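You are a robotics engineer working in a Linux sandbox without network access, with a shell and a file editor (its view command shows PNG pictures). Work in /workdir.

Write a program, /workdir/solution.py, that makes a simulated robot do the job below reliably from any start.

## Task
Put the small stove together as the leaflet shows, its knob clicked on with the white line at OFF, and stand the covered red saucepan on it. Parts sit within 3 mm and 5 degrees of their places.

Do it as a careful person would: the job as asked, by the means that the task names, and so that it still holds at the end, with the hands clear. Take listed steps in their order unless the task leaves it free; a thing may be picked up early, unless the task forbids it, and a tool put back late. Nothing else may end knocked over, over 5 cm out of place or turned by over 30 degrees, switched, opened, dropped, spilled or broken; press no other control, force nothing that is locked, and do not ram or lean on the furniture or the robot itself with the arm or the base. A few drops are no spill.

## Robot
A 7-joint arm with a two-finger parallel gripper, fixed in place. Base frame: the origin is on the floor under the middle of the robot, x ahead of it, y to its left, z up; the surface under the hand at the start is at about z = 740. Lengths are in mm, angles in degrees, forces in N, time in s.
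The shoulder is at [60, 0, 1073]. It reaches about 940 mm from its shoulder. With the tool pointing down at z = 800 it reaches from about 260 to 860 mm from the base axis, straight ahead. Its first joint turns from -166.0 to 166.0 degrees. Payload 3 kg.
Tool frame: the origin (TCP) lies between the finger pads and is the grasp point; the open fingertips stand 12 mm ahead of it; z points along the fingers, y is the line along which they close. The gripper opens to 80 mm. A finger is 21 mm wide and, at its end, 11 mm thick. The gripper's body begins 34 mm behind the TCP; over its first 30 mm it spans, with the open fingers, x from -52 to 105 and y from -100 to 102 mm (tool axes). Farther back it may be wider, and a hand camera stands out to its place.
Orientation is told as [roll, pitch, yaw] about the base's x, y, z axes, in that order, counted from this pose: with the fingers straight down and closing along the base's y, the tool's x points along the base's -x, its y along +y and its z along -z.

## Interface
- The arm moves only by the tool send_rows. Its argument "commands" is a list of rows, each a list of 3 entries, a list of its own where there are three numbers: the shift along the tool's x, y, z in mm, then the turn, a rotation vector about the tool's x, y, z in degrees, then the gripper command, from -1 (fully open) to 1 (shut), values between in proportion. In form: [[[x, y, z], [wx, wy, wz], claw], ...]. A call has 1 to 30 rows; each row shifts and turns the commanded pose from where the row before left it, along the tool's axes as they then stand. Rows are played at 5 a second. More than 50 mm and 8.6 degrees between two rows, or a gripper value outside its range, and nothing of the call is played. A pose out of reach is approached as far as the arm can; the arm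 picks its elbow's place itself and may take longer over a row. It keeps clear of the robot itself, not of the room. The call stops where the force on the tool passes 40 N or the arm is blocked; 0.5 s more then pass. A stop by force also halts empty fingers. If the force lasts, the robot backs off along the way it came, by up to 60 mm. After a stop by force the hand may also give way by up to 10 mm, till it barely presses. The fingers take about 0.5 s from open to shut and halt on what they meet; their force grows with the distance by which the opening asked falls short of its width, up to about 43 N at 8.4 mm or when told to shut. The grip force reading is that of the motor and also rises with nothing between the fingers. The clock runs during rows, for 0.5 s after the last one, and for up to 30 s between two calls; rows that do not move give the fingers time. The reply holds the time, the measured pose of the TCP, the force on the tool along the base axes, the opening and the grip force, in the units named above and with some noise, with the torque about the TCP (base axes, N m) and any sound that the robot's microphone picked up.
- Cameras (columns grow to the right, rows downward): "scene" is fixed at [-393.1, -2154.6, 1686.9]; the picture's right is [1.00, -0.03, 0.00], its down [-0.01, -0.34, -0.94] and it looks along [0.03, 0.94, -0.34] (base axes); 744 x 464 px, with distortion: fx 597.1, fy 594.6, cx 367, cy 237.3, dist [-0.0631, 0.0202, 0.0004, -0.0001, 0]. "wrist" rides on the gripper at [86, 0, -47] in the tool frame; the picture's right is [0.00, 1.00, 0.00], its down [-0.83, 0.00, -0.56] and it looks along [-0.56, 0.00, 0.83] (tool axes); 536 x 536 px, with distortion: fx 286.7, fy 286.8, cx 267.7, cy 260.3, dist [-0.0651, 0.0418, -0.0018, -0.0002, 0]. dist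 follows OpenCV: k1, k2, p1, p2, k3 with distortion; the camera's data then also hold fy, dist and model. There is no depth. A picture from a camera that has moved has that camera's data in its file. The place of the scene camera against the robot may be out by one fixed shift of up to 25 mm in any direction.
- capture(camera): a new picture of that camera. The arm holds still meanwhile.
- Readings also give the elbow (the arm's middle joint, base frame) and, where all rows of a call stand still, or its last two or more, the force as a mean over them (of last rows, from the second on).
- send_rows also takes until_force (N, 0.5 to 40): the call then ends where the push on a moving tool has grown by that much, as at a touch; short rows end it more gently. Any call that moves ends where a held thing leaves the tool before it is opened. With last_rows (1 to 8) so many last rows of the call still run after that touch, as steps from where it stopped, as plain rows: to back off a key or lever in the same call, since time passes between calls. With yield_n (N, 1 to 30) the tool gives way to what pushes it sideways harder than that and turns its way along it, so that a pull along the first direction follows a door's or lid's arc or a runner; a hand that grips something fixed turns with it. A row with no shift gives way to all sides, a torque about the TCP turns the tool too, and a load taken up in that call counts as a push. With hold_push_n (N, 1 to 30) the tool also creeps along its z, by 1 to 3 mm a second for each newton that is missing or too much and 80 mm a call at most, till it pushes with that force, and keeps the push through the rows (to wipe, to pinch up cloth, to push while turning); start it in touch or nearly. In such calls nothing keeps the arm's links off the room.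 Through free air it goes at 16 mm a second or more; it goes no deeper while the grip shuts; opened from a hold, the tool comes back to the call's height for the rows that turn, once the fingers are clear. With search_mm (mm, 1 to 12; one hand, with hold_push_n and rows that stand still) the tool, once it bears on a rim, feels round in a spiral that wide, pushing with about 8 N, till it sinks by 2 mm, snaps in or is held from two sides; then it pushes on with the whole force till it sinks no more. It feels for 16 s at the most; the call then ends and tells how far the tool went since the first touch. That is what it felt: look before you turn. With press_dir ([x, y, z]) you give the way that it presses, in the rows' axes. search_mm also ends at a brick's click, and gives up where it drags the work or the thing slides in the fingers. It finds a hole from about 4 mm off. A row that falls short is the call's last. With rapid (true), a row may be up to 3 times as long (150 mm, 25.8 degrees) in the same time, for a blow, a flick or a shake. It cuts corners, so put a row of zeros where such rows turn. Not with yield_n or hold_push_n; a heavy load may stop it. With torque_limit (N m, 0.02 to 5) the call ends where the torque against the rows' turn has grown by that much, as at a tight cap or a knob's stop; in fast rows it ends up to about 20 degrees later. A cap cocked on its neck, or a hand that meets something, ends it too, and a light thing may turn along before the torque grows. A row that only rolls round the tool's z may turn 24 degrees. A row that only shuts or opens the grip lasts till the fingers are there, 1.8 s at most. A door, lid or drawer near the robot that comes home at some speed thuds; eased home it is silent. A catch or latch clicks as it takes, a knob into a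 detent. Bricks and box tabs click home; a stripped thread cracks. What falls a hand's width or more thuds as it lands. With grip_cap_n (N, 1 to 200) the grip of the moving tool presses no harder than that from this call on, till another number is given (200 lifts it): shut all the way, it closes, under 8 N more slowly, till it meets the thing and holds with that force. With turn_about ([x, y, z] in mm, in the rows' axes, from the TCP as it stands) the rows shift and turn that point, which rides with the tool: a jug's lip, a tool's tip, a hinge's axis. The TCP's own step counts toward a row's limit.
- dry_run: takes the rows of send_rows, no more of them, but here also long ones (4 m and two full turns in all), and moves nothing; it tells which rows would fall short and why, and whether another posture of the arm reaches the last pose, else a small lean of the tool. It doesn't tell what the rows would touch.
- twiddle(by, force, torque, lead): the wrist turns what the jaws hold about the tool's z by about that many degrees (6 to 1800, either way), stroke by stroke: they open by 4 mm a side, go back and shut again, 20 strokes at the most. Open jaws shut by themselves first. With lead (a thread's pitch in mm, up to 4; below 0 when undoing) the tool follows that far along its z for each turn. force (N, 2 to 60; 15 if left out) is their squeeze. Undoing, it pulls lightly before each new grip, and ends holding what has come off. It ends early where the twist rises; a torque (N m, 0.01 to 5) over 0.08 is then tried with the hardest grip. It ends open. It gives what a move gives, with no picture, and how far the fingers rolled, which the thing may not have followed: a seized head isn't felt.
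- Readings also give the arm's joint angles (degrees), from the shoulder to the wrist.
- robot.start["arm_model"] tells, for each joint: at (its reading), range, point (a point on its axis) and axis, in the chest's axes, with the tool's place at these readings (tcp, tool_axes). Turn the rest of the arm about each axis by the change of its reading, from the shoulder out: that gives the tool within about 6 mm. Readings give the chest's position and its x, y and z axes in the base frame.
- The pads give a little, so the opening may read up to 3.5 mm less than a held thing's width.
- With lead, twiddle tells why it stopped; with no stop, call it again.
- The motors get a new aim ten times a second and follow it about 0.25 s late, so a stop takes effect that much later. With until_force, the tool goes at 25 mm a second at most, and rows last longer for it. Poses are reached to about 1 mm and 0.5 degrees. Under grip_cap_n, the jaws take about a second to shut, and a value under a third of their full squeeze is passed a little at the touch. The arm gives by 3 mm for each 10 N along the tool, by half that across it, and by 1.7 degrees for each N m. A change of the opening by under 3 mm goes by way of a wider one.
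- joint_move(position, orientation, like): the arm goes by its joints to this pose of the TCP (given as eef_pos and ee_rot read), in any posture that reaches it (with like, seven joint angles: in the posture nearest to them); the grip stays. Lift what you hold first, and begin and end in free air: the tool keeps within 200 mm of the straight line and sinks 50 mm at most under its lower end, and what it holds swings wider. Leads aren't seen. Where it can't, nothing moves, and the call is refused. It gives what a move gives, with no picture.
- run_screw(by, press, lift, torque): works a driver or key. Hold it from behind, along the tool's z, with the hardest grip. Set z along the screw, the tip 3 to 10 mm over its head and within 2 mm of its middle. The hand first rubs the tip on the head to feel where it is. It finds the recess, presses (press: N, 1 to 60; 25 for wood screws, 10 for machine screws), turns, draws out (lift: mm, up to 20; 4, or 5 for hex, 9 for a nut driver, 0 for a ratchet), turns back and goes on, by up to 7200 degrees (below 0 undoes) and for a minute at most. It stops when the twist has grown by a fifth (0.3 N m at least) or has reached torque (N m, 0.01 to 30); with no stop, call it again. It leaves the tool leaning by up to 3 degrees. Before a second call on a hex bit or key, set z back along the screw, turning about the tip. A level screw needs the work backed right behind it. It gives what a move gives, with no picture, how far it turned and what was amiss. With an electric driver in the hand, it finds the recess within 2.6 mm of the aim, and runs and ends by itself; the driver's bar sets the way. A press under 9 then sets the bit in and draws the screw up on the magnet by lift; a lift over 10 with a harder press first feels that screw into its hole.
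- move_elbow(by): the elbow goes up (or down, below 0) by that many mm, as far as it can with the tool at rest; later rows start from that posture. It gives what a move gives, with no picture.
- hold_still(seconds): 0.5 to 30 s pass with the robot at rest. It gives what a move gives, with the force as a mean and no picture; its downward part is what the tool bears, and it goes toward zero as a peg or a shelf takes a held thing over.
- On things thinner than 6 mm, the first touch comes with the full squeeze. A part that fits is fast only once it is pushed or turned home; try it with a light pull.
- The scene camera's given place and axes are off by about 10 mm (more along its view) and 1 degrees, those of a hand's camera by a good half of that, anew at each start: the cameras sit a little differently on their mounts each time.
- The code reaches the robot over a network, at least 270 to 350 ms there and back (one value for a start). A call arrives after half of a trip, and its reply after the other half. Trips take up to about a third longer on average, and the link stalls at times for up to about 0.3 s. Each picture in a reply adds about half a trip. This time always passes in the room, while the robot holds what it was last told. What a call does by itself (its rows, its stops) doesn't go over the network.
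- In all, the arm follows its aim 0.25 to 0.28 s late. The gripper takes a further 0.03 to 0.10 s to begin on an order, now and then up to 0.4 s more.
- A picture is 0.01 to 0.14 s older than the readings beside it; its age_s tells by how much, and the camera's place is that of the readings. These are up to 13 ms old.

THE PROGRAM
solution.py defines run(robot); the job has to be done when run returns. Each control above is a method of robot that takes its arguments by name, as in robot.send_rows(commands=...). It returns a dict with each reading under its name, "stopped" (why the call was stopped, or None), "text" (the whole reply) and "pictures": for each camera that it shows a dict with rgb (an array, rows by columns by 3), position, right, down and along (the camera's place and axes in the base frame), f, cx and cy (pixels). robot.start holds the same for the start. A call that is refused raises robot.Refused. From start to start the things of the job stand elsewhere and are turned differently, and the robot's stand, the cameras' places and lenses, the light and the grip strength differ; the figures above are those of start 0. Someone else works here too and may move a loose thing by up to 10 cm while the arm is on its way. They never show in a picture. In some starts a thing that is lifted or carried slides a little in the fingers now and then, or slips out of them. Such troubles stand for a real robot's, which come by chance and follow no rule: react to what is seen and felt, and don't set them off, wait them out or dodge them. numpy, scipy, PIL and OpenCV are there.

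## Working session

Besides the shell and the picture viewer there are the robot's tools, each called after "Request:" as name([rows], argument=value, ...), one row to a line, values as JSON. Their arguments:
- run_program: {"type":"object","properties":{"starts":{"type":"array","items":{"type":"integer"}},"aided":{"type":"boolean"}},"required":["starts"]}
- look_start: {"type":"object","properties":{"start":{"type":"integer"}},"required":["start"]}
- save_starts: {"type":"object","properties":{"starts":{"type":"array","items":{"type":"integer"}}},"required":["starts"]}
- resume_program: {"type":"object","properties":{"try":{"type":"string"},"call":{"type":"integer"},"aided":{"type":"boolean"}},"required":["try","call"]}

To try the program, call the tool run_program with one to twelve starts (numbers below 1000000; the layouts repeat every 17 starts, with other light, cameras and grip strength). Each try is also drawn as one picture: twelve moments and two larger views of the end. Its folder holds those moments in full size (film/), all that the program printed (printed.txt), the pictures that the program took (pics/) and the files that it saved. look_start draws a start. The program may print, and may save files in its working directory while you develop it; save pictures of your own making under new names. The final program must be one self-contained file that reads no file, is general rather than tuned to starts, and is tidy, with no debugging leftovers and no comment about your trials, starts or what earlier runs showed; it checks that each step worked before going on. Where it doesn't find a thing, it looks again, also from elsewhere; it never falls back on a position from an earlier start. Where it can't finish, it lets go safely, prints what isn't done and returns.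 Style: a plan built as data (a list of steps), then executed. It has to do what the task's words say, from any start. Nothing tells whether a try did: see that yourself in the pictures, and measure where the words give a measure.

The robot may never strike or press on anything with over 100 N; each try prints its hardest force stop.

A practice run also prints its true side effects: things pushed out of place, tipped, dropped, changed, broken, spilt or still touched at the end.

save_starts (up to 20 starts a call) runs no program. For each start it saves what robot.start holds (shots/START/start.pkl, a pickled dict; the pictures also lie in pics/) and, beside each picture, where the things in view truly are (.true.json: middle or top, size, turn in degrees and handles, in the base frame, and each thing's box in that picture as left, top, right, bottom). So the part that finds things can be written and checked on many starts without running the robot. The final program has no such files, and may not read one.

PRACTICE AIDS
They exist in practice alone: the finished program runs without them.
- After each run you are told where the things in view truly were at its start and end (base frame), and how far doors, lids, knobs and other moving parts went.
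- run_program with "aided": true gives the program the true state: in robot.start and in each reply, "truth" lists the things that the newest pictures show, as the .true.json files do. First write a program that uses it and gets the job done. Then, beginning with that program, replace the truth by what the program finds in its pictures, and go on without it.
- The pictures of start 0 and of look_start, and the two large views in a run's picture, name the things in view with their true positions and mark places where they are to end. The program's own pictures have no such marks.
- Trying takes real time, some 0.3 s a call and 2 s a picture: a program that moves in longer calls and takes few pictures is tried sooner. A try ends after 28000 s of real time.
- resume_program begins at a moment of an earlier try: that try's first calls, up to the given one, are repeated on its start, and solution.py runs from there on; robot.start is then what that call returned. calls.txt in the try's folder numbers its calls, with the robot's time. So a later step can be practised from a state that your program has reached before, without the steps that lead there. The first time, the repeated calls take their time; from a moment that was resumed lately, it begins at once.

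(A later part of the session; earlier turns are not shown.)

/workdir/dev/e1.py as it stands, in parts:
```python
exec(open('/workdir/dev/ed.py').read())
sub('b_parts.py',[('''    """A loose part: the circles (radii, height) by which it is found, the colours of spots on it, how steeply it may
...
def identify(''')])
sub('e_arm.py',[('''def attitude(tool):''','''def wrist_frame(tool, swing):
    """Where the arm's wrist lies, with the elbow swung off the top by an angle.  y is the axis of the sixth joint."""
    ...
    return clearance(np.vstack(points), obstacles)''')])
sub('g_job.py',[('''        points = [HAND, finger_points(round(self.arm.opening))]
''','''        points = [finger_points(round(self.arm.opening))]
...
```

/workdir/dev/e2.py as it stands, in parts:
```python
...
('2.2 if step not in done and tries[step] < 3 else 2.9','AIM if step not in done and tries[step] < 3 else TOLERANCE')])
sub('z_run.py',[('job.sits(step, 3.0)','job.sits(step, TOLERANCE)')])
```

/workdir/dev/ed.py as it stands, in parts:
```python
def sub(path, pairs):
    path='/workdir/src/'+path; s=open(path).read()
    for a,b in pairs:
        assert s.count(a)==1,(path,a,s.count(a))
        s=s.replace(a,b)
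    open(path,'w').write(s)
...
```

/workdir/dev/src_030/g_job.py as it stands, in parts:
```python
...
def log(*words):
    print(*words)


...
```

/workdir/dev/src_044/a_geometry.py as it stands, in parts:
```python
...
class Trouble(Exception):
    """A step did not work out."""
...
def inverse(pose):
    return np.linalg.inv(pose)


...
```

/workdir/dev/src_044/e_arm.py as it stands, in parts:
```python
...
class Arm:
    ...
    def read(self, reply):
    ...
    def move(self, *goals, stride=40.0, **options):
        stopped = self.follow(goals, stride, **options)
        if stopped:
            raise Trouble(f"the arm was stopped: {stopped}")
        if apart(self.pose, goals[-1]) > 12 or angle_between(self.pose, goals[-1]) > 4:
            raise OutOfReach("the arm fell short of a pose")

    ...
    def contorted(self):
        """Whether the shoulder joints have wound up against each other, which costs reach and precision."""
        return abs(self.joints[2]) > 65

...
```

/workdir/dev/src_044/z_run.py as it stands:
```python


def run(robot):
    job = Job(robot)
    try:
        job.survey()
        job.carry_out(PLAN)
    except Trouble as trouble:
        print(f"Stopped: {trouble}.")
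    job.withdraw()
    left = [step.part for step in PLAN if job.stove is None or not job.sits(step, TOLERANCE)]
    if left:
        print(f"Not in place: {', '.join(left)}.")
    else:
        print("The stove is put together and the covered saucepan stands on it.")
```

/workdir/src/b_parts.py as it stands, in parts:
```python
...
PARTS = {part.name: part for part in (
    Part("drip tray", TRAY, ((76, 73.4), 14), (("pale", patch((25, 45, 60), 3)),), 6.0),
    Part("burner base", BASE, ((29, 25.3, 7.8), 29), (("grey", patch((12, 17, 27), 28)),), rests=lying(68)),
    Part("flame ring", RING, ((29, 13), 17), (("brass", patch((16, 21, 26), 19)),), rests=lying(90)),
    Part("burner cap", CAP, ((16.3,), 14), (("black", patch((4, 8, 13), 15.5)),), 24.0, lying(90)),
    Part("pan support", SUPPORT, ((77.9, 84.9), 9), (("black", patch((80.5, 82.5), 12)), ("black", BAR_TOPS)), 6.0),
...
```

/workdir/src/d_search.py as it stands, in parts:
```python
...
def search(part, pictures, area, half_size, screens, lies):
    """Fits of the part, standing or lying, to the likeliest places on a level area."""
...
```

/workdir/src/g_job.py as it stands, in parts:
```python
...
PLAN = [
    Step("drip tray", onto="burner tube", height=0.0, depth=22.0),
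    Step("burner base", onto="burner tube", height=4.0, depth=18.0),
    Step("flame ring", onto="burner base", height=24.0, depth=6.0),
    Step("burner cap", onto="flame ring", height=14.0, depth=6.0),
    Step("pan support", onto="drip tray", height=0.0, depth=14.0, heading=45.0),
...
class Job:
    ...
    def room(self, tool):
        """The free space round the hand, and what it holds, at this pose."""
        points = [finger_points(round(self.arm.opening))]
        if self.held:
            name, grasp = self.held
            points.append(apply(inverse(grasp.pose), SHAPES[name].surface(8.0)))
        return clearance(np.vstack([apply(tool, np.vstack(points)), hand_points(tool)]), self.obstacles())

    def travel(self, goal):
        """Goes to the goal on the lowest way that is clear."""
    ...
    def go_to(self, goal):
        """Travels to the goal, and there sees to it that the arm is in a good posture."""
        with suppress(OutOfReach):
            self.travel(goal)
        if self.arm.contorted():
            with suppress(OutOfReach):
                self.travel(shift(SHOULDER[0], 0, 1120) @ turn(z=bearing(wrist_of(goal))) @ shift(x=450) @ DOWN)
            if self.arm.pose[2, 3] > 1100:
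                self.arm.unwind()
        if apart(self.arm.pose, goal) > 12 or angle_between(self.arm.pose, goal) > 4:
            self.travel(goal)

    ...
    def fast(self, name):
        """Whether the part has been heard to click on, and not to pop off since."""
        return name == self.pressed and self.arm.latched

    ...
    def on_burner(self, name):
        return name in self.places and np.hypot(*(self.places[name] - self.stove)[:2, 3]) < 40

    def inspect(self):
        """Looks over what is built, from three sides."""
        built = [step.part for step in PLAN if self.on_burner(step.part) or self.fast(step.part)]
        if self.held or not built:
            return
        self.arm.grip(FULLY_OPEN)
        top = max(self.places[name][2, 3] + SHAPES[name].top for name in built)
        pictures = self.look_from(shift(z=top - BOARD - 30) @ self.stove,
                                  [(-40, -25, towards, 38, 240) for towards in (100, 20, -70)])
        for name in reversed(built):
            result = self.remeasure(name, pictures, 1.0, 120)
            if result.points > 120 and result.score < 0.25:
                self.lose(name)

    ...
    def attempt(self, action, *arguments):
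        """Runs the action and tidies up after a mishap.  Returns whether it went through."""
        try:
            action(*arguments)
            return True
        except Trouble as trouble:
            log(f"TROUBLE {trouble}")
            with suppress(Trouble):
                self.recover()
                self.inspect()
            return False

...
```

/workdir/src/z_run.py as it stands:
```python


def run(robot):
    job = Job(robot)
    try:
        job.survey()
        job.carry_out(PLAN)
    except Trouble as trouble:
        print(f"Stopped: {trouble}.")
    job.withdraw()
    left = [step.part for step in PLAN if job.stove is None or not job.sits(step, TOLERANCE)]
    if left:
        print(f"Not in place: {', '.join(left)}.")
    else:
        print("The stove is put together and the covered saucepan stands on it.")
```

Request:
run_program(starts=[105,119,120,121,122,123], aided=true)

```text
start 105: the program ran to its end; ended at 734 s after 374 calls; force stops 0; side effects: none; picture: runs/046_start105/film.png
truly, at the start (base frame, mm): small steel stove middle [482.0, 429.0, 794.0], turned -46.0 degrees; drip tray middle [254.0, 540.0, 753.0], turned 134.0 degrees; burner base middle [799.0, 156.0, 760.0], turned -143.0 degrees; brass flame ring middle [712.0, 481.0, 753.0], turned 126.0 degrees; burner cap middle [187.0, 624.0, 754.0], turned -40.0 degrees; small pan support middle [335.0, 757.0, 778.0], turned 138.0 degrees; red saucepan middle [608.0, 179.0, 787.0], turned -46.0 degrees; red saucepan lid middle [737.0, 326.0, 764.0], turned -144.0 degrees
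truly, at the end (base frame, mm): small steel stove middle [482.0, 429.0, 794.0], turned -46.0 degrees; drip tray middle [492.0, 454.0, 828.0], turned 73.0 degrees; burner base middle [492.0, 453.0, 840.0], turned 152.0 degrees; brass flame ring middle [492.0, 454.0, 859.0], turned 5.0 degrees; small pan support middle [492.0, 454.0, 853.0], turned 135.0 degrees; red saucepan middle [470.0, 505.0, 926.0], turned 114.0 degrees; red saucepan lid middle [494.0, 454.0, 967.0], turned -130.0 degrees; stove knob middle [462.0, 309.0, 837.0], turned -46.0 degrees; white work board middle [471.0, 433.0, 743.0], turned -46.0 degrees
The stove is put together and the covered saucepan stands on it.
cpu 159
tray 1.0/0 | base 0.7/0 | ring 1.0/0 | cap 0.7/0 | support 1.0/0/1d | knob 0.9/0/0d | saucepan 1.5/0/0d | lid 1.5/0

start 119: the program ran to its end; ended at 719 s after 387 calls; force stops 0; side effects: none; picture: runs/046_start119/film.png
truly, at the start (base frame, mm): small steel stove middle [492.0, 57.0, 794.0], turned -89.0 degrees; drip tray middle [404.0, 294.0, 753.0], turned 91.0 degrees; burner base middle [577.0, -337.0, 761.0], turned -137.0 degrees; brass flame ring middle [666.0, -15.0, 756.0], turned -180.0 degrees; burner cap middle [314.0, 432.0, 754.0], turned 64.0 degrees; small pan support middle [617.0, 427.0, 778.0], turned 127.0 degrees; red saucepan middle [398.0, -276.0, 787.0], turned -84.0 degrees; red saucepan lid middle [580.0, -154.0, 764.0], turned 91.0 degrees; stove knob middle [662.0, 143.0, 760.0], turned 139.0 degrees; white work board middle [487.0, 67.0, 743.0], turned -89.0 degrees
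truly, at the end (base frame, mm): small steel stove middle [492.0, 57.0, 794.0], turned -89.0 degrees; drip tray middle [517.0, 68.0, 828.0], turned 31.0 degrees; burner base middle [518.0, 68.0, 840.0], turned -91.0 degrees; brass flame ring middle [516.0, 68.0, 859.0], turned -179.0 degrees; small pan support middle [518.0, 68.0, 853.0], turned 91.0 degrees; red saucepan middle [536.0, 122.0, 926.0], turned 71.0 degrees; red saucepan lid middle [517.0, 68.0, 967.0], turned -163.0 degrees; stove knob middle [395.0, -17.0, 837.0], turned -88.0 degrees; white work board middle [487.0, 67.0, 743.0], turned -89.0 degrees
The stove is put together and the covered saucepan stands on it.
cpu 140
tray 0.9/0 | base 1.8/0 | ring 0.7/0 | cap 0.5/0 | support 1.8/0/0d | knob 0.4/0/1d | saucepan 0.8/0/0d | lid 0.9/0

start 120: the program ran to its end; ended at 855 s after 474 calls; force stops 0; side effects: none; picture: runs/046_start120/film.png
truly, at the start (base frame, mm): small steel stove middle [637.0, 8.0, 794.0], turned -90.0 degrees; drip tray middle [552.0, 246.0, 753.0], turned 90.0 degrees; burner base middle [664.0, -409.0, 760.0], turned -67.0 degrees; brass flame ring middle [781.0, -363.0, 756.0], turned 9.0 degrees; small pan support middle [722.0, 345.0, 778.0], turned 100.0 degrees; red saucepan middle [552.0, -259.0, 787.0], turned -90.0 degrees; red saucepan lid middle [722.0, -204.0, 764.0], turned 90.0 degrees; stove knob middle [854.0, 25.0, 754.0], turned 99.0 degrees
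truly, at the end (base frame, mm): small steel stove middle [637.0, 8.0, 794.0], turned -90.0 degrees; drip tray middle [662.0, 19.0, 828.0], turned 30.0 degrees; burner base middle [662.0, 18.0, 840.0], turned -37.0 degrees; brass flame ring middle [662.0, 18.0, 859.0], turned 99.0 degrees; small pan support middle [662.0, 19.0, 853.0], turned 90.0 degrees; red saucepan middle [682.0, 73.0, 926.0], turned 71.0 degrees; red saucepan lid middle [663.0, 19.0, 967.0], turned -167.0 degrees; stove knob middle [539.0, -64.0, 837.0], turned -90.0 degrees; white work board middle [632.0, 18.0, 743.0], turned -90.0 degrees
#319 TROUBLE the arm was stopped: stopped in row 8: the held thing left the tool; the commanded pose is now the measured one
#363 TROUBLE the arm was stopped: stopped in row 13: the held thing left the tool; the commanded pose is now the measured one
The stove is put together and the covered saucepan stands on it.
cpu 144
tray 1.1/0 | base 0.5/0 | ring 0.5/0 | cap 1.5/0 | support 1.1/0/0d | knob 0.5/0/0d | saucepan 1.6/0/1d | lid 1.8/0

start 121: the program ran to its end; ended at 700 s after 384 calls; force stops 0; side effects: none; picture: runs/046_start121/film.png
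truly, at the start (base frame, mm): small steel stove middle [303.0, 385.0, 794.0], turned -45.0 degrees; drip tray middle [6.0, 517.0, 753.0], turned 30.0 degrees; burner base middle [690.0, 178.0, 759.0], turned 28.0 degrees; brass flame ring middle [667.0, 281.0, 755.0], turned 62.0 degrees; burner cap middle [288.0, 609.0, 754.0], turned -136.0 degrees; small pan support middle [140.0, 752.0, 777.0], turned -54.0 degrees; red saucepan middle [432.0, 136.0, 787.0], turned -45.0 degrees; red saucepan lid middle [513.0, 296.0, 764.0], turned 135.0 degrees; stove knob middle [197.0, 525.0, 760.0], turned -83.0 degrees; white work board middle [293.0, 389.0, 743.0], turned -45.0 degrees
truly, at the end (base frame, mm): small steel stove middle [303.0, 385.0, 794.0], turned -45.0 degrees; drip tray middle [313.0, 410.0, 828.0], turned -46.0 degrees; burner base middle [314.0, 411.0, 840.0], turned 73.0 degrees; brass flame ring middle [313.0, 411.0, 859.0], turned 106.0 degrees; small pan support middle [314.0, 410.0, 853.0], turned -45.0 degrees; red saucepan middle [290.0, 462.0, 926.0], turned 114.0 degrees; red saucepan lid middle [314.0, 410.0, 967.0], turned -105.0 degrees; stove knob middle [285.0, 265.0, 837.0], turned -45.0 degrees; white work board middle [293.0, 389.0, 743.0], turned -45.0 degrees
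The stove is put together and the covered saucepan stands on it.
cpu 123
tray 0.7/0 | base 1.8/0 | ring 1.6/0 | cap 1.8/0 | support 1.0/0/0d | knob 0.9/0/0d | saucepan 0.5/0/-1d | lid 1.0/0

start 122: the program ran to its end; ended at 1302 s after 616 calls; force stops 0; side effects: none; picture: runs/046_start122/film.png
truly, at the start (base frame, mm): small steel stove middle [482.0, 429.0, 794.0], turned -46.0 degrees; drip tray middle [254.0, 540.0, 753.0], turned 134.0 degrees; burner base middle [799.0, 156.0, 760.0], turned -143.0 degrees; brass flame ring middle [712.0, 481.0, 753.0], turned 126.0 degrees; small pan support middle [335.0, 757.0, 778.0], turned 138.0 degrees; red saucepan middle [608.0, 179.0, 787.0], turned -46.0 degrees; red saucepan lid middle [737.0, 326.0, 764.0], turned -144.0 degrees; stove knob middle [467.0, 700.0, 760.0], turned -141.0 degrees; white work board middle [471.0, 433.0, 743.0], turned -46.0 degrees
truly, at the end (base frame, mm): small steel stove middle [482.0, 429.0, 794.0], turned -46.0 degrees; drip tray middle [492.0, 454.0, 828.0], turned 75.0 degrees; burner base middle [493.0, 454.0, 840.0], turned 4.0 degrees; brass flame ring middle [492.0, 454.0, 859.0], turned -25.0 degrees; small pan support middle [493.0, 454.0, 853.0], turned 134.0 degrees; red saucepan middle [468.0, 506.0, 926.0], turned 116.0 degrees; red saucepan lid middle [492.0, 454.0, 967.0], turned -130.0 degrees; stove knob middle [462.0, 309.0, 837.0], turned -45.0 degrees; white work board middle [471.0, 433.0, 743.0], turned -46.0 degrees
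#109 TROUBLE the arm was stopped: stopped in row 8: the held thing left the tool; the commanded pose is now the measured one
#360 TROUBLE the arm was stopped: stopped in row 10: the held thing left the tool; the commanded pose is now the measured one
#410 TROUBLE the knob is not where it was
#467 TROUBLE the robot refused: it found no way there; nothing moved
#474 TROUBLE the robot refused: it found no way there; nothing moved
#481 TROUBLE the robot refused: it found no way there; nothing moved
The stove is put together and the covered saucepan stands on it.
cpu 326
tray 1.0/0 | base 0.9/0 | ring 1.0/0 | cap 0.9/0 | support 0.9/0/0d | knob 0.9/0/1d | saucepan 1.0/0/2d | lid 1.0/0

start 123: the program ran to its end; ended at 689 s after 385 calls; force stops 0; side effects: none; picture: runs/046_start123/film.png
truly, at the start (base frame, mm): small steel stove middle [341.0, 416.0, 794.0], turned -44.0 degrees; drip tray middle [111.0, 520.0, 753.0], turned 136.0 degrees; burner base middle [723.0, 282.0, 761.0], turned -17.0 degrees; brass flame ring middle [730.0, 143.0, 750.0], turned 96.0 degrees; burner cap middle [36.0, 676.0, 754.0], turned 120.0 degrees; small pan support middle [130.0, 771.0, 778.0], turned 57.0 degrees; red saucepan middle [473.0, 169.0, 787.0], turned -44.0 degrees; red saucepan lid middle [552.0, 329.0, 764.0], turned 136.0 degrees; stove knob middle [330.0, 690.0, 758.0], turned -148.0 degrees; white work board middle [330.0, 419.0, 743.0], turned -44.0 degrees
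truly, at the end (base frame, mm): small steel stove middle [340.0, 415.0, 794.0], turned -44.0 degrees; drip tray middle [350.0, 440.0, 828.0], turned 62.0 degrees; burner base middle [351.0, 441.0, 840.0], turned 14.0 degrees; brass flame ring middle [351.0, 440.0, 859.0], turned 127.0 degrees; small pan support middle [351.0, 440.0, 853.0], turned 46.0 degrees; red saucepan middle [326.0, 491.0, 926.0], turned 116.0 degrees; red saucepan lid middle [350.0, 440.0, 967.0], turned -103.0 degrees; stove knob middle [324.0, 295.0, 837.0], turned -44.0 degrees; white work board middle [330.0, 419.0, 743.0], turned -44.0 degrees
The stove is put together and the covered saucepan stands on it.
cpu 128
tray 0.5/0 | base 1.9/0 | ring 1.3/0 | cap 1.4/0 | support 1.3/0/0d | knob 1.1/0/0d | saucepan 1.7/0/0d | lid 0.5/0
```

```bash
cd /workdir; grep -nE "^#(3[4-9][0-9]|4[0-9][0-9]|5[0-2][0-9]) " runs/046_start122/log.txt | cut -c1-200; sed -n '455,500p' runs/046_start122/calls.txt | cut -c1-260
```

```text
125:#341   measure pan support 2 [s0.67 c0.99 n1569] (0.5 0.1 -0.4|-0.1 0.2 -0.2) 0.3
126:#341   seated (1.1 -0.5 -0.4|0.3 -0.1 -90.1)
127:#341 STEP knob 1
128:#343 grasp knob 15.94 (467.2 700.4 761.8|9.4 6.9 -107.5) 31.6 False
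129:#346   measure knob 1 [s0.55 c0.96 n141] (-0.1 0.2 0.6|-0.0 0.0 0.3) 0.0
130:#348   measure knob 2 [s0.49 c0.97 n340] (0.1 -0.0 -0.0|0.0 -0.0 -0.5) 0.0
131:#351     settle (-0.0 -1.0 0.6|0.1 0.1 0.2)
132:#352     settle (0.3 0.3 -0.1|-0.3 -0.2 -0.4)
133:#353   at grasp None (-0.3 0.3 -0.2|0.1 0.0 0.2)
134:#354   measure knob 3 [s0.45 c0.98 n556] (0.3 0.1 -0.0|-0.0 0.0 -1.2) 0.0
135:#355   gripped 30.7 [-1.0 -0.2 0.0] (0.2 0.1 -0.2|-0.0 0.1 -0.0)
136:#358   held knob [s0.44 c1.00 n119] (0.1 0.4 0.1|1.0 0.3 -0.0)
137:#359 aside knob (140.5 569.9 746.0|-0.0 -0.0 -165.5) 0 10
138:#360 TROUBLE the arm was stopped: stopped in row 10: the held thing left the tool; the commanded pose is now the measured one
139:#371   remeasure pan support [s0.66 c0.00 n2099] (0.1 -0.1 -0.1|-0.1 -0.1 0.0)
140:#371   remeasure burner cap [s0.84 c0.00 n165] (0.1 0.3 -0.3|-0.5 -0.2 0.0)
141:#371   remeasure flame ring [s0.54 c0.00 n412] (-0.0 0.4 -0.4|0.2 -0.5 0.0)
142:#371   remeasure burner base [s0.59 c0.00 n228] (-0.1 -0.1 -0.2|-0.3 0.2 0.0)
143:#371   remeasure drip tray [s0.58 c0.00 n942] (-0.2 -0.1 0.6|0.6 0.6 -0.0)
144:#371 STEP knob 2
145:#381 found knob [s0.65 c0.87 n227] (101.4 212.5 -0.2|0.0 0.0 -123.8)
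146:#394 closely knob 4 [s0.61 c0.97 n612] 0 0.0 upright [s0.61 c0.97 n612] 0.0
147:#396 grasp knob 8.65 (416.2 676.2 781.8|66.5 5.6 -156.2) 28.8 True
148:#398   measure knob 1 [s0.64 c0.48 n114] (0.0 0.0 0.1|0.2 0.1 -0.1) 3.6
149:#399 grasp knob 4.09 (417.5 675.8 780.8|-38.6 3.3 164.2) 28.8 True
150:#401   measure knob 2 [s0.66 c0.64 n238] (-0.0 -0.1 -0.9|-0.0 0.0 -2.9) 0.0
151:#402 grasp knob 7.41 (416.2 675.9 779.7|56.7 3.0 -164.7) 28.8 True
152:#404   measure knob 3 [s0.64 c0.61 n357] (0.2 -0.2 -0.9|-0.0 0.0 0.2) 0.0
153:#406   measure knob 4 [s0.64 c0.58 n519] (0.1 -0.1 0.0|-0.0 0.0 1.0) 0.0
154:#409   at grasp None (0.2 0.6 0.7|0.3 -0.1 -0.2)
155:#410   measure knob last only [s0.02 c0.18 n226] (0.6 -0.3 0.1|0.4 0.2 0.0)
156:#410 TROUBLE the knob is not where it was
157:#423   remeasure pan support [s0.66 c0.00 n2057] (0.0 -0.2 0.3|-0.1 0.0 -0.0)
158:#423   remeasure burner cap [s0.84 c0.00 n164] (0.1 -0.2 0.3|-0.3 -0.1 0.0)
159:#423   remeasure flame ring [s0.51 c0.00 n412] (0.2 0.2 0.3|0.3 -0.3 0.0)
160:#423   remeasure burner base [s0.59 c0.00 n221] (-0.1 -0.2 0.4|-0.3 0.1 0.0)
161:#423   remeasure drip tray [s0.58 c0.00 n947] (0.1 -0.0 0.6|0.1 0.1 0.0)
162:#423 STEP knob 3
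163:#433 found knob [s0.67 c0.97 n137] (65.6 250.1 15.2|23.4 -174.2 -2.3)
164:#446 closely knob 4 [s0.60 c0.97 n612] 0 0.1 upright [s0.60 c0.97 n612] 0.1
165:#448 grasp knob 1.21 (364.1 677.3 776.4|-0.0 0.0 97.1) 11 True
166:#450   measure knob 1 [s0.67 c1.00 n140] (1.0 0.0 2.3|-0.0 0.0 -0.5) 0.0
167:#452   measure knob 2 [s0.66 c0.99 n345] (0.1 0.2 -0.1|-0.0 -0.0 0.1) 0.0
168:#455   at grasp None (-0.2 -0.4 -0.1|-0.1 0.1 0.1)
169:#456   measure knob 3 [s0.62 c0.99 n581] (-0.0 -0.2 0.2|0.0 -0.0 -0.1) 0.0
170:#457   gripped 9.5 [-0.1 0.7 -1.1] (0.1 0.1 -0.2|0.4 -0.3 -0.1)
171:#460   held knob [s0.72 c1.00 n167] (0.0 -0.0 -3.5|0.1 0.6 0.1)
172:#467 TROUBLE the robot refused: it found no way there; nothing moved
173:#467 STEP knob 4
174:#474 TROUBLE the robot refused: it found no way there; nothing moved
175:#474 STEP knob 5
176:#481 TROUBLE the robot refused: it found no way there; nothing moved
177:#481 STEP knob 6
178:#482 aside knob (140.5 569.9 746.0|0.0 0.0 -45.5) 0 1
179:#485   held knob [s0.73 c1.00 n167] (0.0 -0.0 -0.1|-0.0 -0.3 0.0)
180:#486     settle (-0.8 -0.6 -0.9|-0.0 -0.0 -0.2)
181:#487     settle (0.4 -0.6 -0.9|-0.0 -0.1 -0.2)
182:#488   down stopped in row 25: [0.4 -0.8 0.2] (-0.1 0.1 -0.2|-0.0 0.0 0.2)
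183:#496   unwound [75.2, -18.7, 6.4, 131.1, 2.2, 67.8, -2.0]
184:#498   measure knob 2 [s0.75 c0.99 n339] (0.3 0.6 -0.5|-0.1 -0.3 -0.1) 0.3
185:#498 STEP knob 7
186:#500 grasp knob 1.16 (141.2 570.4 776.0|-11.9 5.2 134.1) 11 True
187:#502   measure knob 1 [s0.72 c1.00 n136] (0.5 0.0 1.5|0.0 0.0 -0.1) 0.0
188:#504   measure knob 2 [s0.74 c1.00 n327] (-0.2 -0.1 -0.5|-0.1 -0.1 -0.3) 0.1
189:#507     settle (0.3 -0.8 0.3|-0.2 -0.2 0.1)
190:#508   at grasp None (0.8 -0.8 -0.2|0.2 -0.1 0.1)
191:#509     settle (-0.4 0.2 0.7|0.2 -0.1 0.2)
192:#510   measure knob 3 [s0.69 c0.99 n571] (0.2 0.1 0.4|0.0 0.2 0.3) 0.2
193:#511   gripped 9.8 [0.4 0.2 0.2] (1.0 -0.3 -0.6|-0.0 0.0 -0.0)
194:#514   held knob [s0.68 c1.00 n148] (0.7 0.2 -0.4|1.3 -0.2 -0.4)
195:#518   held knob [s0.71 c0.73 n147] (1.1 0.3 0.3|1.3 -0.0 -0.6)
196:#521   held knob [s0.71 c0.76 n148] (1.1 0.3 0.2|1.4 -0.0 -0.5)
197:#521   remeasure spindle [s0.75 c0.00 n187] (-0.3 -0.1 0.1|0.0 0.0 -0.0)
198:#523   held knob [s0.71 c0.91 n147] (0.8 0.0 -0.0|0.9 0.2 -0.5)
199:#524   down stopped in row 17: [-0.7 0.4 1.1] (-0.1 -0.1 1.1|-0.1 0.0 0.2)
200:#525   press True [-2.8 -2.5 1.1] (-0.8 0.4 0.1|-0.4 0.2 0.2)
455 985.1 s send_rows
456 985.5 s capture
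457 987.5 s send_rows
458 989.4 s send_rows
459 991.8 s send_rows
460 992.1 s capture
461 992.8 s dry_run
462 993.1 s dry_run
463 1000.2 s send_rows
464 1001.4 s send_rows
465 1008.5 s send_rows
466 1011.4 s send_rows
467 1012.1 s dry_run
468 1012.4 s dry_run
469 1019.4 s send_rows
470 1022.0 s send_rows
471 1029.1 s send_rows
472 1031.9 s send_rows
473 1032.6 s dry_run
474 1032.9 s dry_run
475 1040.0 s send_rows
476 1042.9 s send_rows
477 1049.9 s send_rows
478 1052.8 s send_rows
479 1053.8 s dry_run
480 1060.8 s send_rows
481 1063.0 s send_rows
482 1063.4 s capture
483 1064.9 s send_rows
484 1066.0 s send_rows
485 1071.8 s send_rows
486 1073.0 s send_rows
487 1074.8 s send_rows
488 1077.0 s send_rows
489 1078.8 s send_rows
490 1079.1 s capture
491 1081.1 s send_rows
492 1085.9 s send_rows
493 1091.2 s joint_move
494 1096.0 s send_rows
495 1096.3 s capture
496 1097.8 s send_rows
497 1099.1 s dry_run
498 1101.0 s send_rows
499 1101.3 s capture
500 1106.0 s send_rows
```

View /workdir/runs/046_start122/film.png

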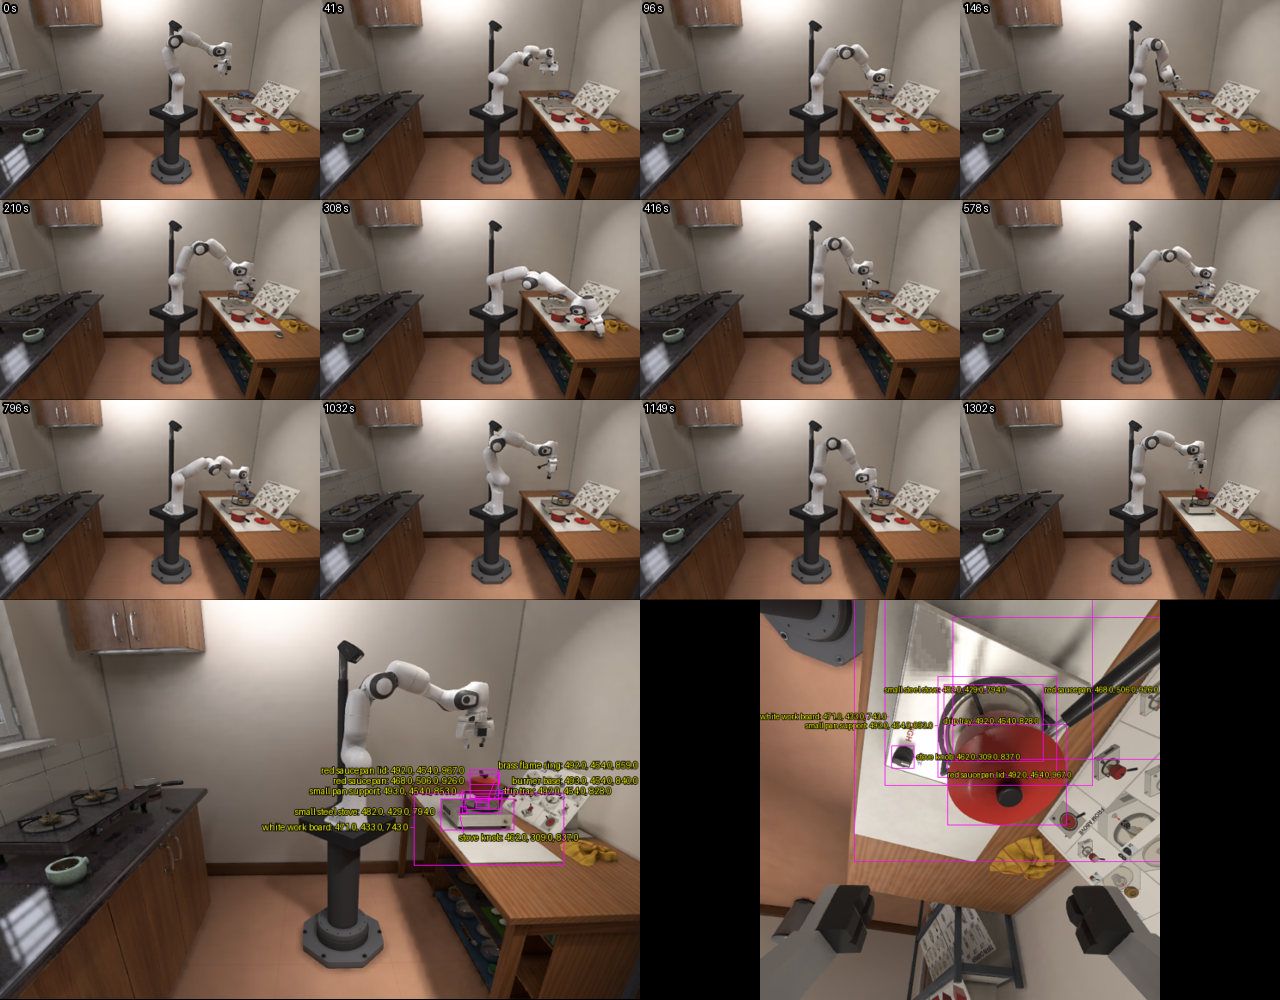

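```bash
cd /workdir; grep -E "^#(45[0-9]|46[0-9]|47[0-9]|48[0-9]|49[0-9]|50[0-2]) " runs/046_start122/arm.txt | cut -c1-220; grep -l "refused" runs/04*/log.txt; grep -c unwound runs/04[3-6]*/log.txt | tr '\n' ' '
```

```text
#451 10r [363.4, 677.8, 831.5] [0.1, 0.2, 96.2] F[0.7, 0.1, 0.3] w79.9 q[38.5, 60.7, 40.8, 73.3, -40.9, 60.8, -11.7] 
#453 1r [363.5, 677.8, 831.7] [0.1, 0.2, 96.1] F[0.1, -0.9, -0.5] w28.1 q[38.5, 60.7, 40.8, 73.3, -40.9, 60.8, -11.7] 
#454 7r [363.8, 677.9, 801.0] [0.1, 0.2, 96.2] F[-0.9, 0.1, 0.6] w28.1 q[39.5, 63.5, 39.3, 72.3, -41.7, 58.6, -11.6] 
#455 10r [363.9, 677.8, 776.3] [0.1, 0.2, 96.1] F[-0.5, 0.6, -0.2] w28.1 q[40.4, 65.9, 38.1, 71.1, -42.2, 57.0, -11.6] 
#457 1r [363.8, 677.7, 776.5] [-0.3, -0.1, 96.2] F[-0.1, 0.7, -1.1] w9.5 q[40.3, 65.6, 37.9, 71.8, -42.6, 56.2, -11.2] 
#458 5r [363.3, 678.1, 801.6] [0.0, 0.1, 96.1] F[0.0, 1.0, -0.6] w9.5 q[38.9, 63.9, 40.4, 72.3, -42.8, 58.9, -11.1] 
#459 8r [364.1, 677.4, 906.2] [0.0, 0.1, 96.2] F[-0.8, 0.2, 0.0] w9.5 q[36.9, 54.6, 43.8, 73.5, -38.0, 66.5, -12.9] 
#463 30r [425.6, 272.6, 952.9] [-0.1, 0.8, -135.9] F[0.6, 0.4, -0.3] w9.5 q[-58.7, 46.6, 97.2, 140.3, -55.3, 61.1, -148.4] 
#464 2r [425.4, 272.6, 938.9] [-0.1, 0.8, -135.4] F[-0.1, 0.2, -0.9] w9.5 q[-57.3, 46.5, 94.7, 140.7, -56.7, 59.5, -148.3] 
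#465 30r [421.5, 270.9, 1119.3] [-0.2, 0.3, 97.4] F[0.1, -0.2, -0.3] w9.5 q[-88.8, 28.7, 132.8, 130.4, -22.2, 71.3, -42.2] 
#466 10r [419.8, 269.7, 1119.0] [-0.1, 0.1, 36.7] F[-0.5, -0.4, -1.2] w9.5 q[-100.7, 24.3, 142.3, 131.1, -15.7, 69.4, 13.2] 
#470 30r [426.5, 273.7, 1119.7] [-0.1, 0.6, -135.9] F[0.0, 0.4, -0.1] w9.5 q[-65.0, 48.2, 118.4, 127.6, -41.6, 82.3, -153.6] 
#471 9r [425.4, 272.5, 940.2] [0.0, 0.9, -135.5] F[0.8, -0.4, 0.1] w9.5 q[-57.6, 46.1, 94.9, 140.8, -56.4, 59.3, -148.4] 
#472 30r [421.5, 271.2, 1118.5] [-0.2, 0.5, 97.4] F[0.6, -0.3, -0.1] w9.5 q[-89.7, 28.0, 133.5, 130.4, -21.6, 71.1, -42.7] 
#473 10r [420.9, 269.4, 1119.5] [0.0, -0.1, 36.8] F[-0.3, 0.2, -0.3] w9.5 q[-100.1, 24.6, 141.7, 131.1, -16.0, 69.3, 13.2] 
#477 30r [426.7, 272.5, 1119.8] [-0.1, 0.7, -135.9] F[0.8, 0.1, -1.1] w9.5 q[-65.5, 48.0, 118.6, 127.8, -41.3, 81.9, -153.9] 
#478 10r [426.9, 272.7, 940.1] [-0.1, 0.7, -135.4] F[-0.5, 0.7, 0.6] w9.5 q[-57.4, 44.6, 94.6, 140.6, -55.0, 58.4, -149.4] 
#479 30r [422.0, 271.3, 1119.7] [-0.2, 0.2, 97.3] F[0.4, -0.4, 0.4] w9.5 q[-89.6, 28.2, 133.3, 130.3, -21.6, 71.1, -42.7] 
#480 10r [420.9, 270.9, 1120.8] [-0.3, 0.0, 36.7] F[-0.4, 0.7, -0.6] w9.5 q[-101.5, 23.8, 143.1, 130.8, -15.3, 69.4, 12.9] 
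#483 30r [139.7, 572.0, 840.7] [0.2, 0.8, 134.1] F[0.0, 0.6, -0.3] w9.5 q[-61.0, -31.9, 143.2, 119.5, 29.8, 38.6, -71.8] 
#484 7r [140.5, 571.2, 807.2] [0.2, 0.8, 134.5] F[-0.2, -1.2, -0.2] w9.5 q[-61.5, -36.6, 144.5, 118.6, 35.0, 36.2, -75.6] 
#486 1r [140.7, 571.7, 807.2] [0.2, 0.8, 134.6] F[-0.3, -1.7, -1.2] w9.5 q[-61.6, -36.7, 144.5, 118.4, 35.0, 36.3, -75.6] 
#487 1r [141.6, 570.9, 807.2] [0.2, 0.7, 134.6] F[1.7, -0.1, -0.4] w9.5 q[-61.7, -36.6, 144.5, 118.6, 35.0, 36.2, -75.8] 
#488 27r [140.9, 570.9, 780.1] [0.2, 0.8, 134.6] F[0.4, -0.8, 0.2] w9.5 q[-60.8, -41.1, 144.2, 117.2, 40.8, 35.3, -79.3] stopped in row 25: the force on the tool changed by as much as was asked; the commanded pose now li
#489 1r [141.0, 571.0, 780.2] [0.2, 0.7, 134.3] F[-0.6, 0.1, 0.2] w21.0 q[-60.8, -41.2, 144.2, 117.2, 40.9, 35.3, -79.1] 
#490 5r [141.1, 570.2, 804.8] [0.2, 0.7, 134.3] F[-0.1, 0.3, 0.0] w21.0 q[-58.7, -38.2, 141.6, 118.4, 38.7, 37.2, -77.8] 
#491 6r [140.6, 571.3, 835.1] [0.2, 0.7, 134.3] F[0.3, 0.8, -0.6] w21.0 q[-56.1, -34.9, 138.2, 119.1, 35.8, 39.9, -75.9] 
#492 1r [140.9, 571.3, 835.0] [0.2, 0.7, 134.3] F[-1.0, 0.0, -0.2] w79.8 q[-56.2, -34.9, 138.2, 119.1, 35.8, 39.9, -75.9] 
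#494 5r [140.2, 571.0, 910.2] [0.1, 0.6, 134.8] F[0.3, -0.2, 0.6] w79.8 q[-49.6, -26.7, 129.9, 119.7, 27.8, 46.4, -71.3] 
#495 19r [121.5, 446.7, 1120.7] [0.0, 0.3, 82.1] F[-0.2, -0.1, 0.1] w79.8 q[-47.6, 26.8, 136.0, 130.4, -19.3, 70.9, 16.1] 
#497 19r [140.5, 570.2, 909.5] [0.3, 0.7, 134.3] F[0.3, 0.2, 0.1] w79.8 q[78.6, 17.5, 3.5, 120.9, -2.1, 42.4, -50.7] 
#499 1r [140.3, 570.3, 910.0] [0.3, 0.7, 134.3] F[0.3, 0.7, 0.3] w79.8 q[78.6, 17.4, 3.5, 120.9, -2.1, 42.4, -50.8] 
#501 5r [140.3, 571.4, 906.5] [0.2, 10.4, 134.7] F[-0.3, 0.4, -0.1] w79.8 q[82.5, 20.5, 1.4, 115.4, -10.8, 51.4, -43.6] 
runs/044_start110/log.txt
runs/046_start122/log.txt
runs/043_start41/log.txt:1 runs/043_start45/log.txt:0 runs/043_start51/log.txt:1 runs/044_start103/log.txt:0 runs/044_start104/log.txt:2 runs/044_start105/log.txt:3 runs/044_start106/log.txt:1 runs/044_start107/log.txt:0 runs/044_start108/log.txt:0 runs/044_start109/log.txt:0 runs/044_start110/log.txt:1 runs/045_start105/log.txt:1 runs/045_start111/log.txt:1 runs/045_start112/log.txt:0 runs/045_start113/log.txt:0 runs/045_start114/log.txt:1 runs/045_start115/log.txt:0 runs/045_start116/log.txt:2 runs/045_start117/log.txt:0 runs/045_start118/log.txt:1 runs/046_start105/log.txt:0 runs/046_start119/log.txt:1 runs/046_start120/log.txt:2 runs/046_start121/log.txt:1 runs/046_start122/log.txt:1 runs/046_start123/log.txt:0 
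```

```bash
cd /workdir; grep -nE "refused|unwound|TROUBLE" runs/044_start110/log.txt | cut -c1-200; grep -h unwound runs/04[3-6]*/log.txt | cut -c1-100 | head -40; for r in runs/04[3-6]*; do [ -f $r/log.txt ] || continue; for n in $(grep unwound $r/log.txt | cut -d' ' -f1 | tr -d '#'); do grep -E "^#$((n-1)) " $r/arm.txt | sed -E 's/F\[[^]]*\]//' | cut -c1-130; done; done
```

```text
98:#233 TROUBLE the arm was stopped: stopped in row 8: the held thing left the tool; the commanded pose is now the measured one
113:#274 TROUBLE the robot refused: it found no way there; nothing moved
120:#289   unwound [74.3, -19.1, 7.9, 131.5, 3.0, 67.3, -2.5]
#6   unwound [59.4, -19.1, 9.6, 131.5, 3.3, 67.5, -3.0]
#30   unwound [-2.2, -19.1, 8.1, 131.5, 2.7, 67.7, -2.3]
#228   unwound [53.8, -19.5, 10.9, 131.8, 3.9, 67.1, -3.4]
#319   unwound [62.6, -19.1, 8.6, 131.5, 3.2, 67.5, -2.7]
#310   unwound [32.4, -18.8, 4.5, 131.2, 1.4, 67.4, -1.3]
#407   unwound [25.5, -19.0, 10.5, 131.2, 3.8, 67.5, -3.2]
#443   unwound [41.4, -18.7, 6.4, 131.0, 1.9, 67.8, -1.6]
#240   unwound [53.3, -19.0, 9.0, 131.2, 3.1, 67.7, -2.3]
#289   unwound [74.3, -19.1, 7.9, 131.5, 3.0, 67.3, -2.5]
#373   unwound [26.4, -19.4, 9.7, 131.9, 3.3, 67.0, -3.0]
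#98   unwound [-39.4, -19.3, 8.7, 131.6, 3.3, 67.3, -2.6]
#34   unwound [38.9, -18.8, 6.0, 131.1, 2.2, 67.7, -2.2]
#205   unwound [45.5, -18.9, 9.3, 131.4, 3.3, 67.1, -2.4]
#211   unwound [45.7, -19.1, 9.1, 131.7, 3.0, 67.4, -2.7]
#426   unwound [44.0, -19.2, 5.4, 131.7, 1.8, 67.3, -1.4]
#266   unwound [47.2, -19.1, 6.6, 131.5, 2.2, 67.5, -1.6]
#331   unwound [-4.2, -19.3, 9.9, 131.5, 3.9, 67.6, -2.7]
#471   unwound [-3.0, -19.0, 8.9, 131.2, 2.9, 67.8, -2.2]
#268   unwound [82.0, -19.7, 8.7, 131.4, 3.2, 68.0, -2.4]
#496   unwound [75.2, -18.7, 6.4, 131.1, 2.2, 67.8, -2.0]
#5 6r [214.5, 422.9, 1119.6] [0.0, 0.1, 70.2]  w80.1 q[8.9, -32.9, 52.1, 130.1, 26.5, 73.5, -22.2] 
#29 18r [506.2, 52.0, 1119.5] [0.0, 0.2, 6.6]  w79.9 q[-121.6, 27.9, 134.8, 130.8, -20.5, 71.0, 17.1] 
#227 16r [244.4, 409.8, 1120.0] [-0.1, -0.2, 66.0]  w79.8 q[10.2, -30.2, 48.1, 130.8, 23.2, 71.6, -19.5] 
#318 16r [197.7, 428.1, 1119.3] [0.1, 0.0, 72.3]  w79.8 q[16.1, -30.1, 48.5, 130.6, 23.3, 71.9, -19.4] 
#309 25r [419.0, 272.8, 1120.1] [-0.2, -0.1, 37.4]  w79.8 q[-88.3, 29.0, 132.7, 130.5, -22.3, 71.4, 18.3] 
#406 25r [419.2, 272.8, 1120.0] [0.2, -0.2, 37.2]  w79.8 q[-90.3, 28.2, 134.2, 130.7, -20.9, 70.7, 17.4] 
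#442 19r [359.0, 337.4, 1120.4] [-0.2, 0.3, 48.5]  w80.1 q[-89.9, 23.7, 143.1, 130.7, -15.1, 69.6, 12.4] 
#239 16r [263.0, 402.2, 1121.1] [0.1, 0.1, 62.9]  w80.1 q[4.6, -31.2, 50.3, 130.1, 24.8, 72.9, -20.2] 
#288 19r [114.3, 447.1, 1120.1] [0.1, 0.0, 83.2]  w79.9 q[-42.7, 29.0, 132.9, 130.5, -21.9, 71.5, 18.0] 
#372 24r [418.5, 271.2, 1119.2] [-0.1, -0.2, 37.3]  w80.0 q[-90.7, 28.3, 134.5, 131.0, -21.2, 70.8, 17.4] 
#97 24r [450.5, -222.5, 1121.1] [0.2, -0.2, -29.7]  w79.9 q[22.9, -28.6, -45.8, 130.8, -21.1, 71.1, 17.5] 
#33 30r [375.8, 322.3, 1122.3] [0.1, 0.0, 46.0]  w79.9 q[-13.7, -31.7, 50.8, 129.8, 25.2, 73.2, -21.3] 
#204 30r [313.9, 373.8, 1119.7] [0.1, -0.2, 55.6]  w79.8 q[10.3, -25.1, 40.2, 130.8, 17.1, 69.5, -13.9] 
#210 19r [313.0, 371.3, 1118.8] [0.0, 0.1, 55.7]  w79.8 q[-70.7, 28.8, 133.3, 130.8, -21.6, 71.3, 18.0] 
#425 14r [349.7, 343.7, 1119.7] [-0.2, 0.1, 49.8]  w79.5 q[-6.2, -30.2, 48.5, 130.6, 23.1, 71.9, -19.1] 
#265 23r [322.0, 365.2, 1120.8] [0.0, 0.0, 54.3]  w79.7 q[12.4, -24.3, 37.2, 131.0, 15.4, 69.5, -12.8] 
#330 14r [506.3, 53.2, 1121.0] [0.2, 0.0, 6.2]  w80.2 q[-52.0, -31.7, 50.3, 130.3, 25.2, 73.0, -20.3] 
#470 14r [507.2, 52.3, 1121.3] [0.0, 0.1, 6.3]  w79.9 q[-41.8, -26.3, 42.6, 130.6, 18.6, 70.6, -15.0] 
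#267 22r [47.3, 447.8, 1124.1] [-0.1, 0.0, 91.5]  w79.7 q[43.8, -26.8, 41.8, 130.7, 18.4, 70.9, -15.3] 
#495 19r [121.5, 446.7, 1120.7] [0.0, 0.3, 82.1]  w79.8 q[-47.6, 26.8, 136.0, 130.4, -19.3, 70.9, 16.1] 
```

```bash
cd /workdir; sed -n 105,125p runs/044_start110/log.txt | cut -c1-160; grep -E "^#(26[5-9]|27[0-9]|28[0-9]) " runs/044_start110/arm.txt | sed -E 's/F\[[^]]*\]//' | cut -c1-130; ls runs/046_start122 | head -20
```

```text
#256 grasp pan support 0.5 (97.9 766.7 810.2|-3.9 0.8 115.2) 4.4 True
#258   measure pan support 1 [s0.58 c0.99 n808] (-0.0 0.0 -0.0|0.0 0.0 0.0) 3.2
#260   measure pan support 2 [s0.60 c0.99 n1741] (-0.1 -0.2 -0.0|0.1 0.1 -0.0) 3.1
#263   at grasp None (0.9 1.3 0.1|-0.2 -0.2 0.0)
#264     settle (0.8 0.3 -0.1|-0.2 -0.2 0.0)
#265   measure pan support 3 [s0.58 c0.95 n2593] (-0.1 -0.3 0.6|-0.2 -0.0 0.0) 3.4
#266   gripped 4.9 [-1.0 1.2 0.4] (0.0 0.1 0.2|0.2 -0.2 0.0)
#269   held pan support [s0.60 c0.91 n838] (-0.4 0.0 0.1|-0.0 0.2 -0.0)
#274 TROUBLE the robot refused: it found no way there; nothing moved
#274 STEP pan support 3
#275 aside pan support (88.7 622.9 746.0|0.0 0.0 45.1) 0 1
#278   held pan support [s0.51 c0.82 n868] (-0.2 -2.3 -2.4|-1.8 0.0 0.0)
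#279     settle (-0.5 -1.1 0.1|0.1 -0.0 0.2)
#280     settle (-0.6 -0.9 0.2|0.1 0.1 0.1)
#281   down stopped in row 25: [0.2 0.0 -2.8] (0.5 -0.5 0.7|0.5 -0.2 -0.3)
#289   unwound [74.3, -19.1, 7.9, 131.5, 3.0, 67.3, -2.5]
#291   measure pan support 2 [s0.62 c0.99 n1750] (-0.6 0.3 -1.2|-0.2 0.1 0.1) 0.3
#291 STEP pan support 4
#293 grasp pan support 0.01 (121.4 589.8 808.2|0.4 -0.3 134.9) 4.4 True
#295   measure pan support 1 [s0.63 c0.99 n813] (0.3 0.2 -0.0|-0.1 -0.0 0.1) 0.3
#297   measure pan support 2 [s0.61 c0.99 n1724] (-0.2 -0.2 0.2|0.1 -0.0 -0.0) 0.4
#266 1r [98.7, 765.2, 810.0] [-1.2, 2.6, 115.2]  w4.9 q[62.8, 71.2, 46.3, 58.9, -49.9, 69.2, -9.5] 
#267 6r [100.3, 765.1, 835.6] [-1.2, 2.9, 115.2]  w4.9 q[62.4, 68.9, 46.8, 59.4, -48.8, 71.2, -9.8] 
#268 8r [99.5, 765.0, 939.8] [-1.2, 2.9, 115.2]  w4.9 q[61.5, 61.9, 51.0, 57.6, -46.4, 80.1, -11.1] 
#272 18r [378.8, 491.3, 968.0] [0.3, -0.4, 90.0]  w4.9 q[-4.8, 30.2, 67.0, 115.9, -33.4, 56.0, -10.8] 
#273 17r [302.4, 376.1, 1119.6] [0.1, 0.3, 56.9]  w4.9 q[-63.2, 32.5, 129.0, 130.5, -25.7, 73.4, 21.6] 
#276 26r [122.8, 590.3, 867.4] [-0.1, -0.5, 134.9]  w4.9 q[-49.1, -35.9, 131.1, 116.0, 38.9, 45.2, -76.3] 
#277 7r [122.7, 591.1, 834.5] [0.4, -0.2, 134.9]  w4.9 q[-51.8, -39.7, 134.4, 114.8, 42.1, 43.6, -78.2] 
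#279 1r [122.0, 590.7, 834.9] [0.1, -2.2, 134.9]  w4.9 q[-52.4, -38.6, 135.2, 115.9, 44.0, 42.0, -80.0] 
#280 1r [121.8, 590.7, 834.9] [0.1, -2.1, 135.0]  w4.9 q[-52.4, -38.6, 135.2, 115.8, 43.9, 42.0, -80.0] 
#281 27r [122.4, 588.9, 809.3] [0.0, -2.7, 134.8]  w4.9 q[-54.4, -41.0, 137.9, 115.7, 47.4, 39.6, -82.4] stopped in row 25: the fo
#282 1r [122.2, 589.0, 809.6] [0.0, -2.0, 135.4]  w14.6 q[-54.0, -41.3, 137.6, 115.4, 46.6, 40.0, -82.1] 
#283 5r [123.9, 588.8, 834.9] [0.1, -2.5, 134.9]  w14.6 q[-52.3, -38.4, 135.0, 116.4, 44.7, 41.7, -80.8] 
#284 5r [121.9, 588.7, 864.2] [0.0, -2.5, 134.9]  w14.6 q[-49.6, -35.4, 131.7, 117.0, 41.6, 43.9, -78.7] 
#285 1r [121.9, 588.8, 864.1] [0.0, -2.5, 134.9]  w79.9 q[-49.6, -35.4, 131.8, 117.0, 41.6, 43.9, -78.7] 
#287 5r [123.2, 589.2, 939.3] [0.0, -2.5, 134.9]  w79.9 q[-43.4, -28.1, 123.4, 116.6, 33.5, 50.4, -73.6] 
#288 19r [114.3, 447.1, 1120.1] [0.1, 0.0, 83.2]  w79.9 q[-42.7, 29.0, 132.9, 130.5, -21.9, 71.5, 18.0] 
arm.txt
calls.txt
film
film.png
fits.pkl
log.txt
pics
printed.txt
solution.py
```

```bash
cd /workdir; for r in runs/0[2-4]*; do [ -f $r/log.txt ] || continue; [ -f $r/arm.txt ] || continue; for n in $(grep unwound $r/log.txt | cut -d' ' -f1 | tr -d '#'); do echo -n "$r "; grep -E "^#$((n-1)) " $r/arm.txt | sed -E 's/F\[[^]]*\]//' | cut -c1-130; echo; done; done | grep -v '^$' | grep -vE "w(79|80)\." ; echo; grep -c "no way there" runs/*/log.txt | grep -v ':0'; python3 - <<'E'
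import glob,re
# largest third-joint angles seen while a part was being lowered
out=[]
for f in glob.glob('/workdir/runs/0[34]*/arm.txt'):
    for l in open(f):
        if 'stopped in row' in l and 'as was asked' in l:
            m=re.search(r'q\[([^\]]*)\]',l)
            if m:
                q=[float(x) for x in m[1].split(',')]
                if abs(q[2])>60: out.append((abs(q[2]),f.split('/')[-2],l.split()[0],q))
for o in sorted(out)[-25:]: print(o)
E
```

```text
runs/023_start9 #176 14r [509.3, -34.2, 1119.3] [0.0, 0.2, -4.3]  w55.9 q[55.0, -31.7, -51.0, 130.2, -25.2, 72.9, 20.8] 

runs/044_start110/log.txt:1
runs/046_start122/log.txt:3
(98.1, '033_start19', '#297', [-16.6, -35.7, 98.1, 169.1, -20.6, -7.4, 93.0])
(102.6, '033_start19', '#418', [-13.8, -34.4, 102.6, 162.3, -23.7, 0.8, 101.7])
(103.0, '034_start19', '#273', [-17.3, -35.2, 103.0, 169.8, -3.4, -8.6, 79.1])
(137.9, '044_start110', '#281', [-54.4, -41.0, 137.9, 115.7, 47.4, 39.6, -82.4])
(144.2, '046_start122', '#488', [-60.8, -41.1, 144.2, 117.2, 40.8, 35.3, -79.3])
```

```bash
cd /workdir; cp -r src dev/src_046; python3 - <<'E'
exec(open('dev/ed.py').read())
sub('g_job.py',[
('''        """Travels to the goal, and there sees to it that the arm is in a good posture."""
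        with suppress(OutOfReach):
            self.travel(goal)
        if self.arm.contorted():
''','''        """Travels to the goal and there, if the hand is empty, sees to it that the arm is in a good posture."""
        with suppress(OutOfReach):
            self.travel(goal)
        if self.arm.contorted() and not self.held:
'''),
('''        built = [step.part for step in PLAN if self.on_burner(step.part) or self.fast(step.part)]
''','''        built = [name for name in PARTS if name in self.places and (self.on_burner(name) or self.fast(name))]
'''),
('''            name, grasp = self.held
            self.last_seen[name] = arm.pose @ inverse(grasp.pose)
''','''            name, grasp = self.held
            print(f"The {name} has slipped out of the fingers.")
            self.last_seen[name] = arm.pose @ inverse(grasp.pose)
'''),
('''            log(f"TROUBLE {trouble}")
''','''            log(f"SETBACK {trouble}")
            print(f"Setback: {trouble}.")
'''),
])
sub('e_arm.py',[
('''            raise Trouble(f"the arm was stopped: {stopped}")
''','''            raise Trouble(f"the arm was {stopped.partition(';')[0]}")
'''),
])
sub('z_run.py',[
('''    except Trouble as trouble:
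        print(f"Stopped: {trouble}.")
''','''    except Exception as trouble:
        print(f"Stopped: {trouble}.")
'''),
])
E
cat src/z_run.py; cat runs/0[34]*/arm.txt | grep -oE "(stopped|blocked)[^|]*" | sed -E 's/[0-9]+(\.[0-9]+)?/N/g' | cut -c1-110 | sort | uniq -c | sort -rn | head
```

```text
def run(robot):
    job = Job(robot)
    try:
        job.survey()
        job.carry_out(PLAN)
    except Exception as trouble:
        print(f"Stopped: {trouble}.")
    job.withdraw()
    left = [step.part for step in PLAN if job.stove is None or not job.sits(step, TOLERANCE)]
    if left:
        print(f"Not in place: {', '.join(left)}.")
    else:
        print("The stove is put together and the covered saucepan stands on it.")
    450 stopped in row N: the force on the tool changed by as much as was asked; the commanded pose now lies on the ro
     30 stopped in row N: the held thing left the tool; the commanded pose is now the measured one
      5 stopped in row N: it sank and bears again, or is held from two sides; the commanded pose is now the measured o
      2 stopped in row N: the arm was blocked (forearm on the robot's body); the commanded pose is now the measured on
      2 stopped in row N: the arm was blocked (arm near the robot's body); the commanded pose is now the measured one
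```

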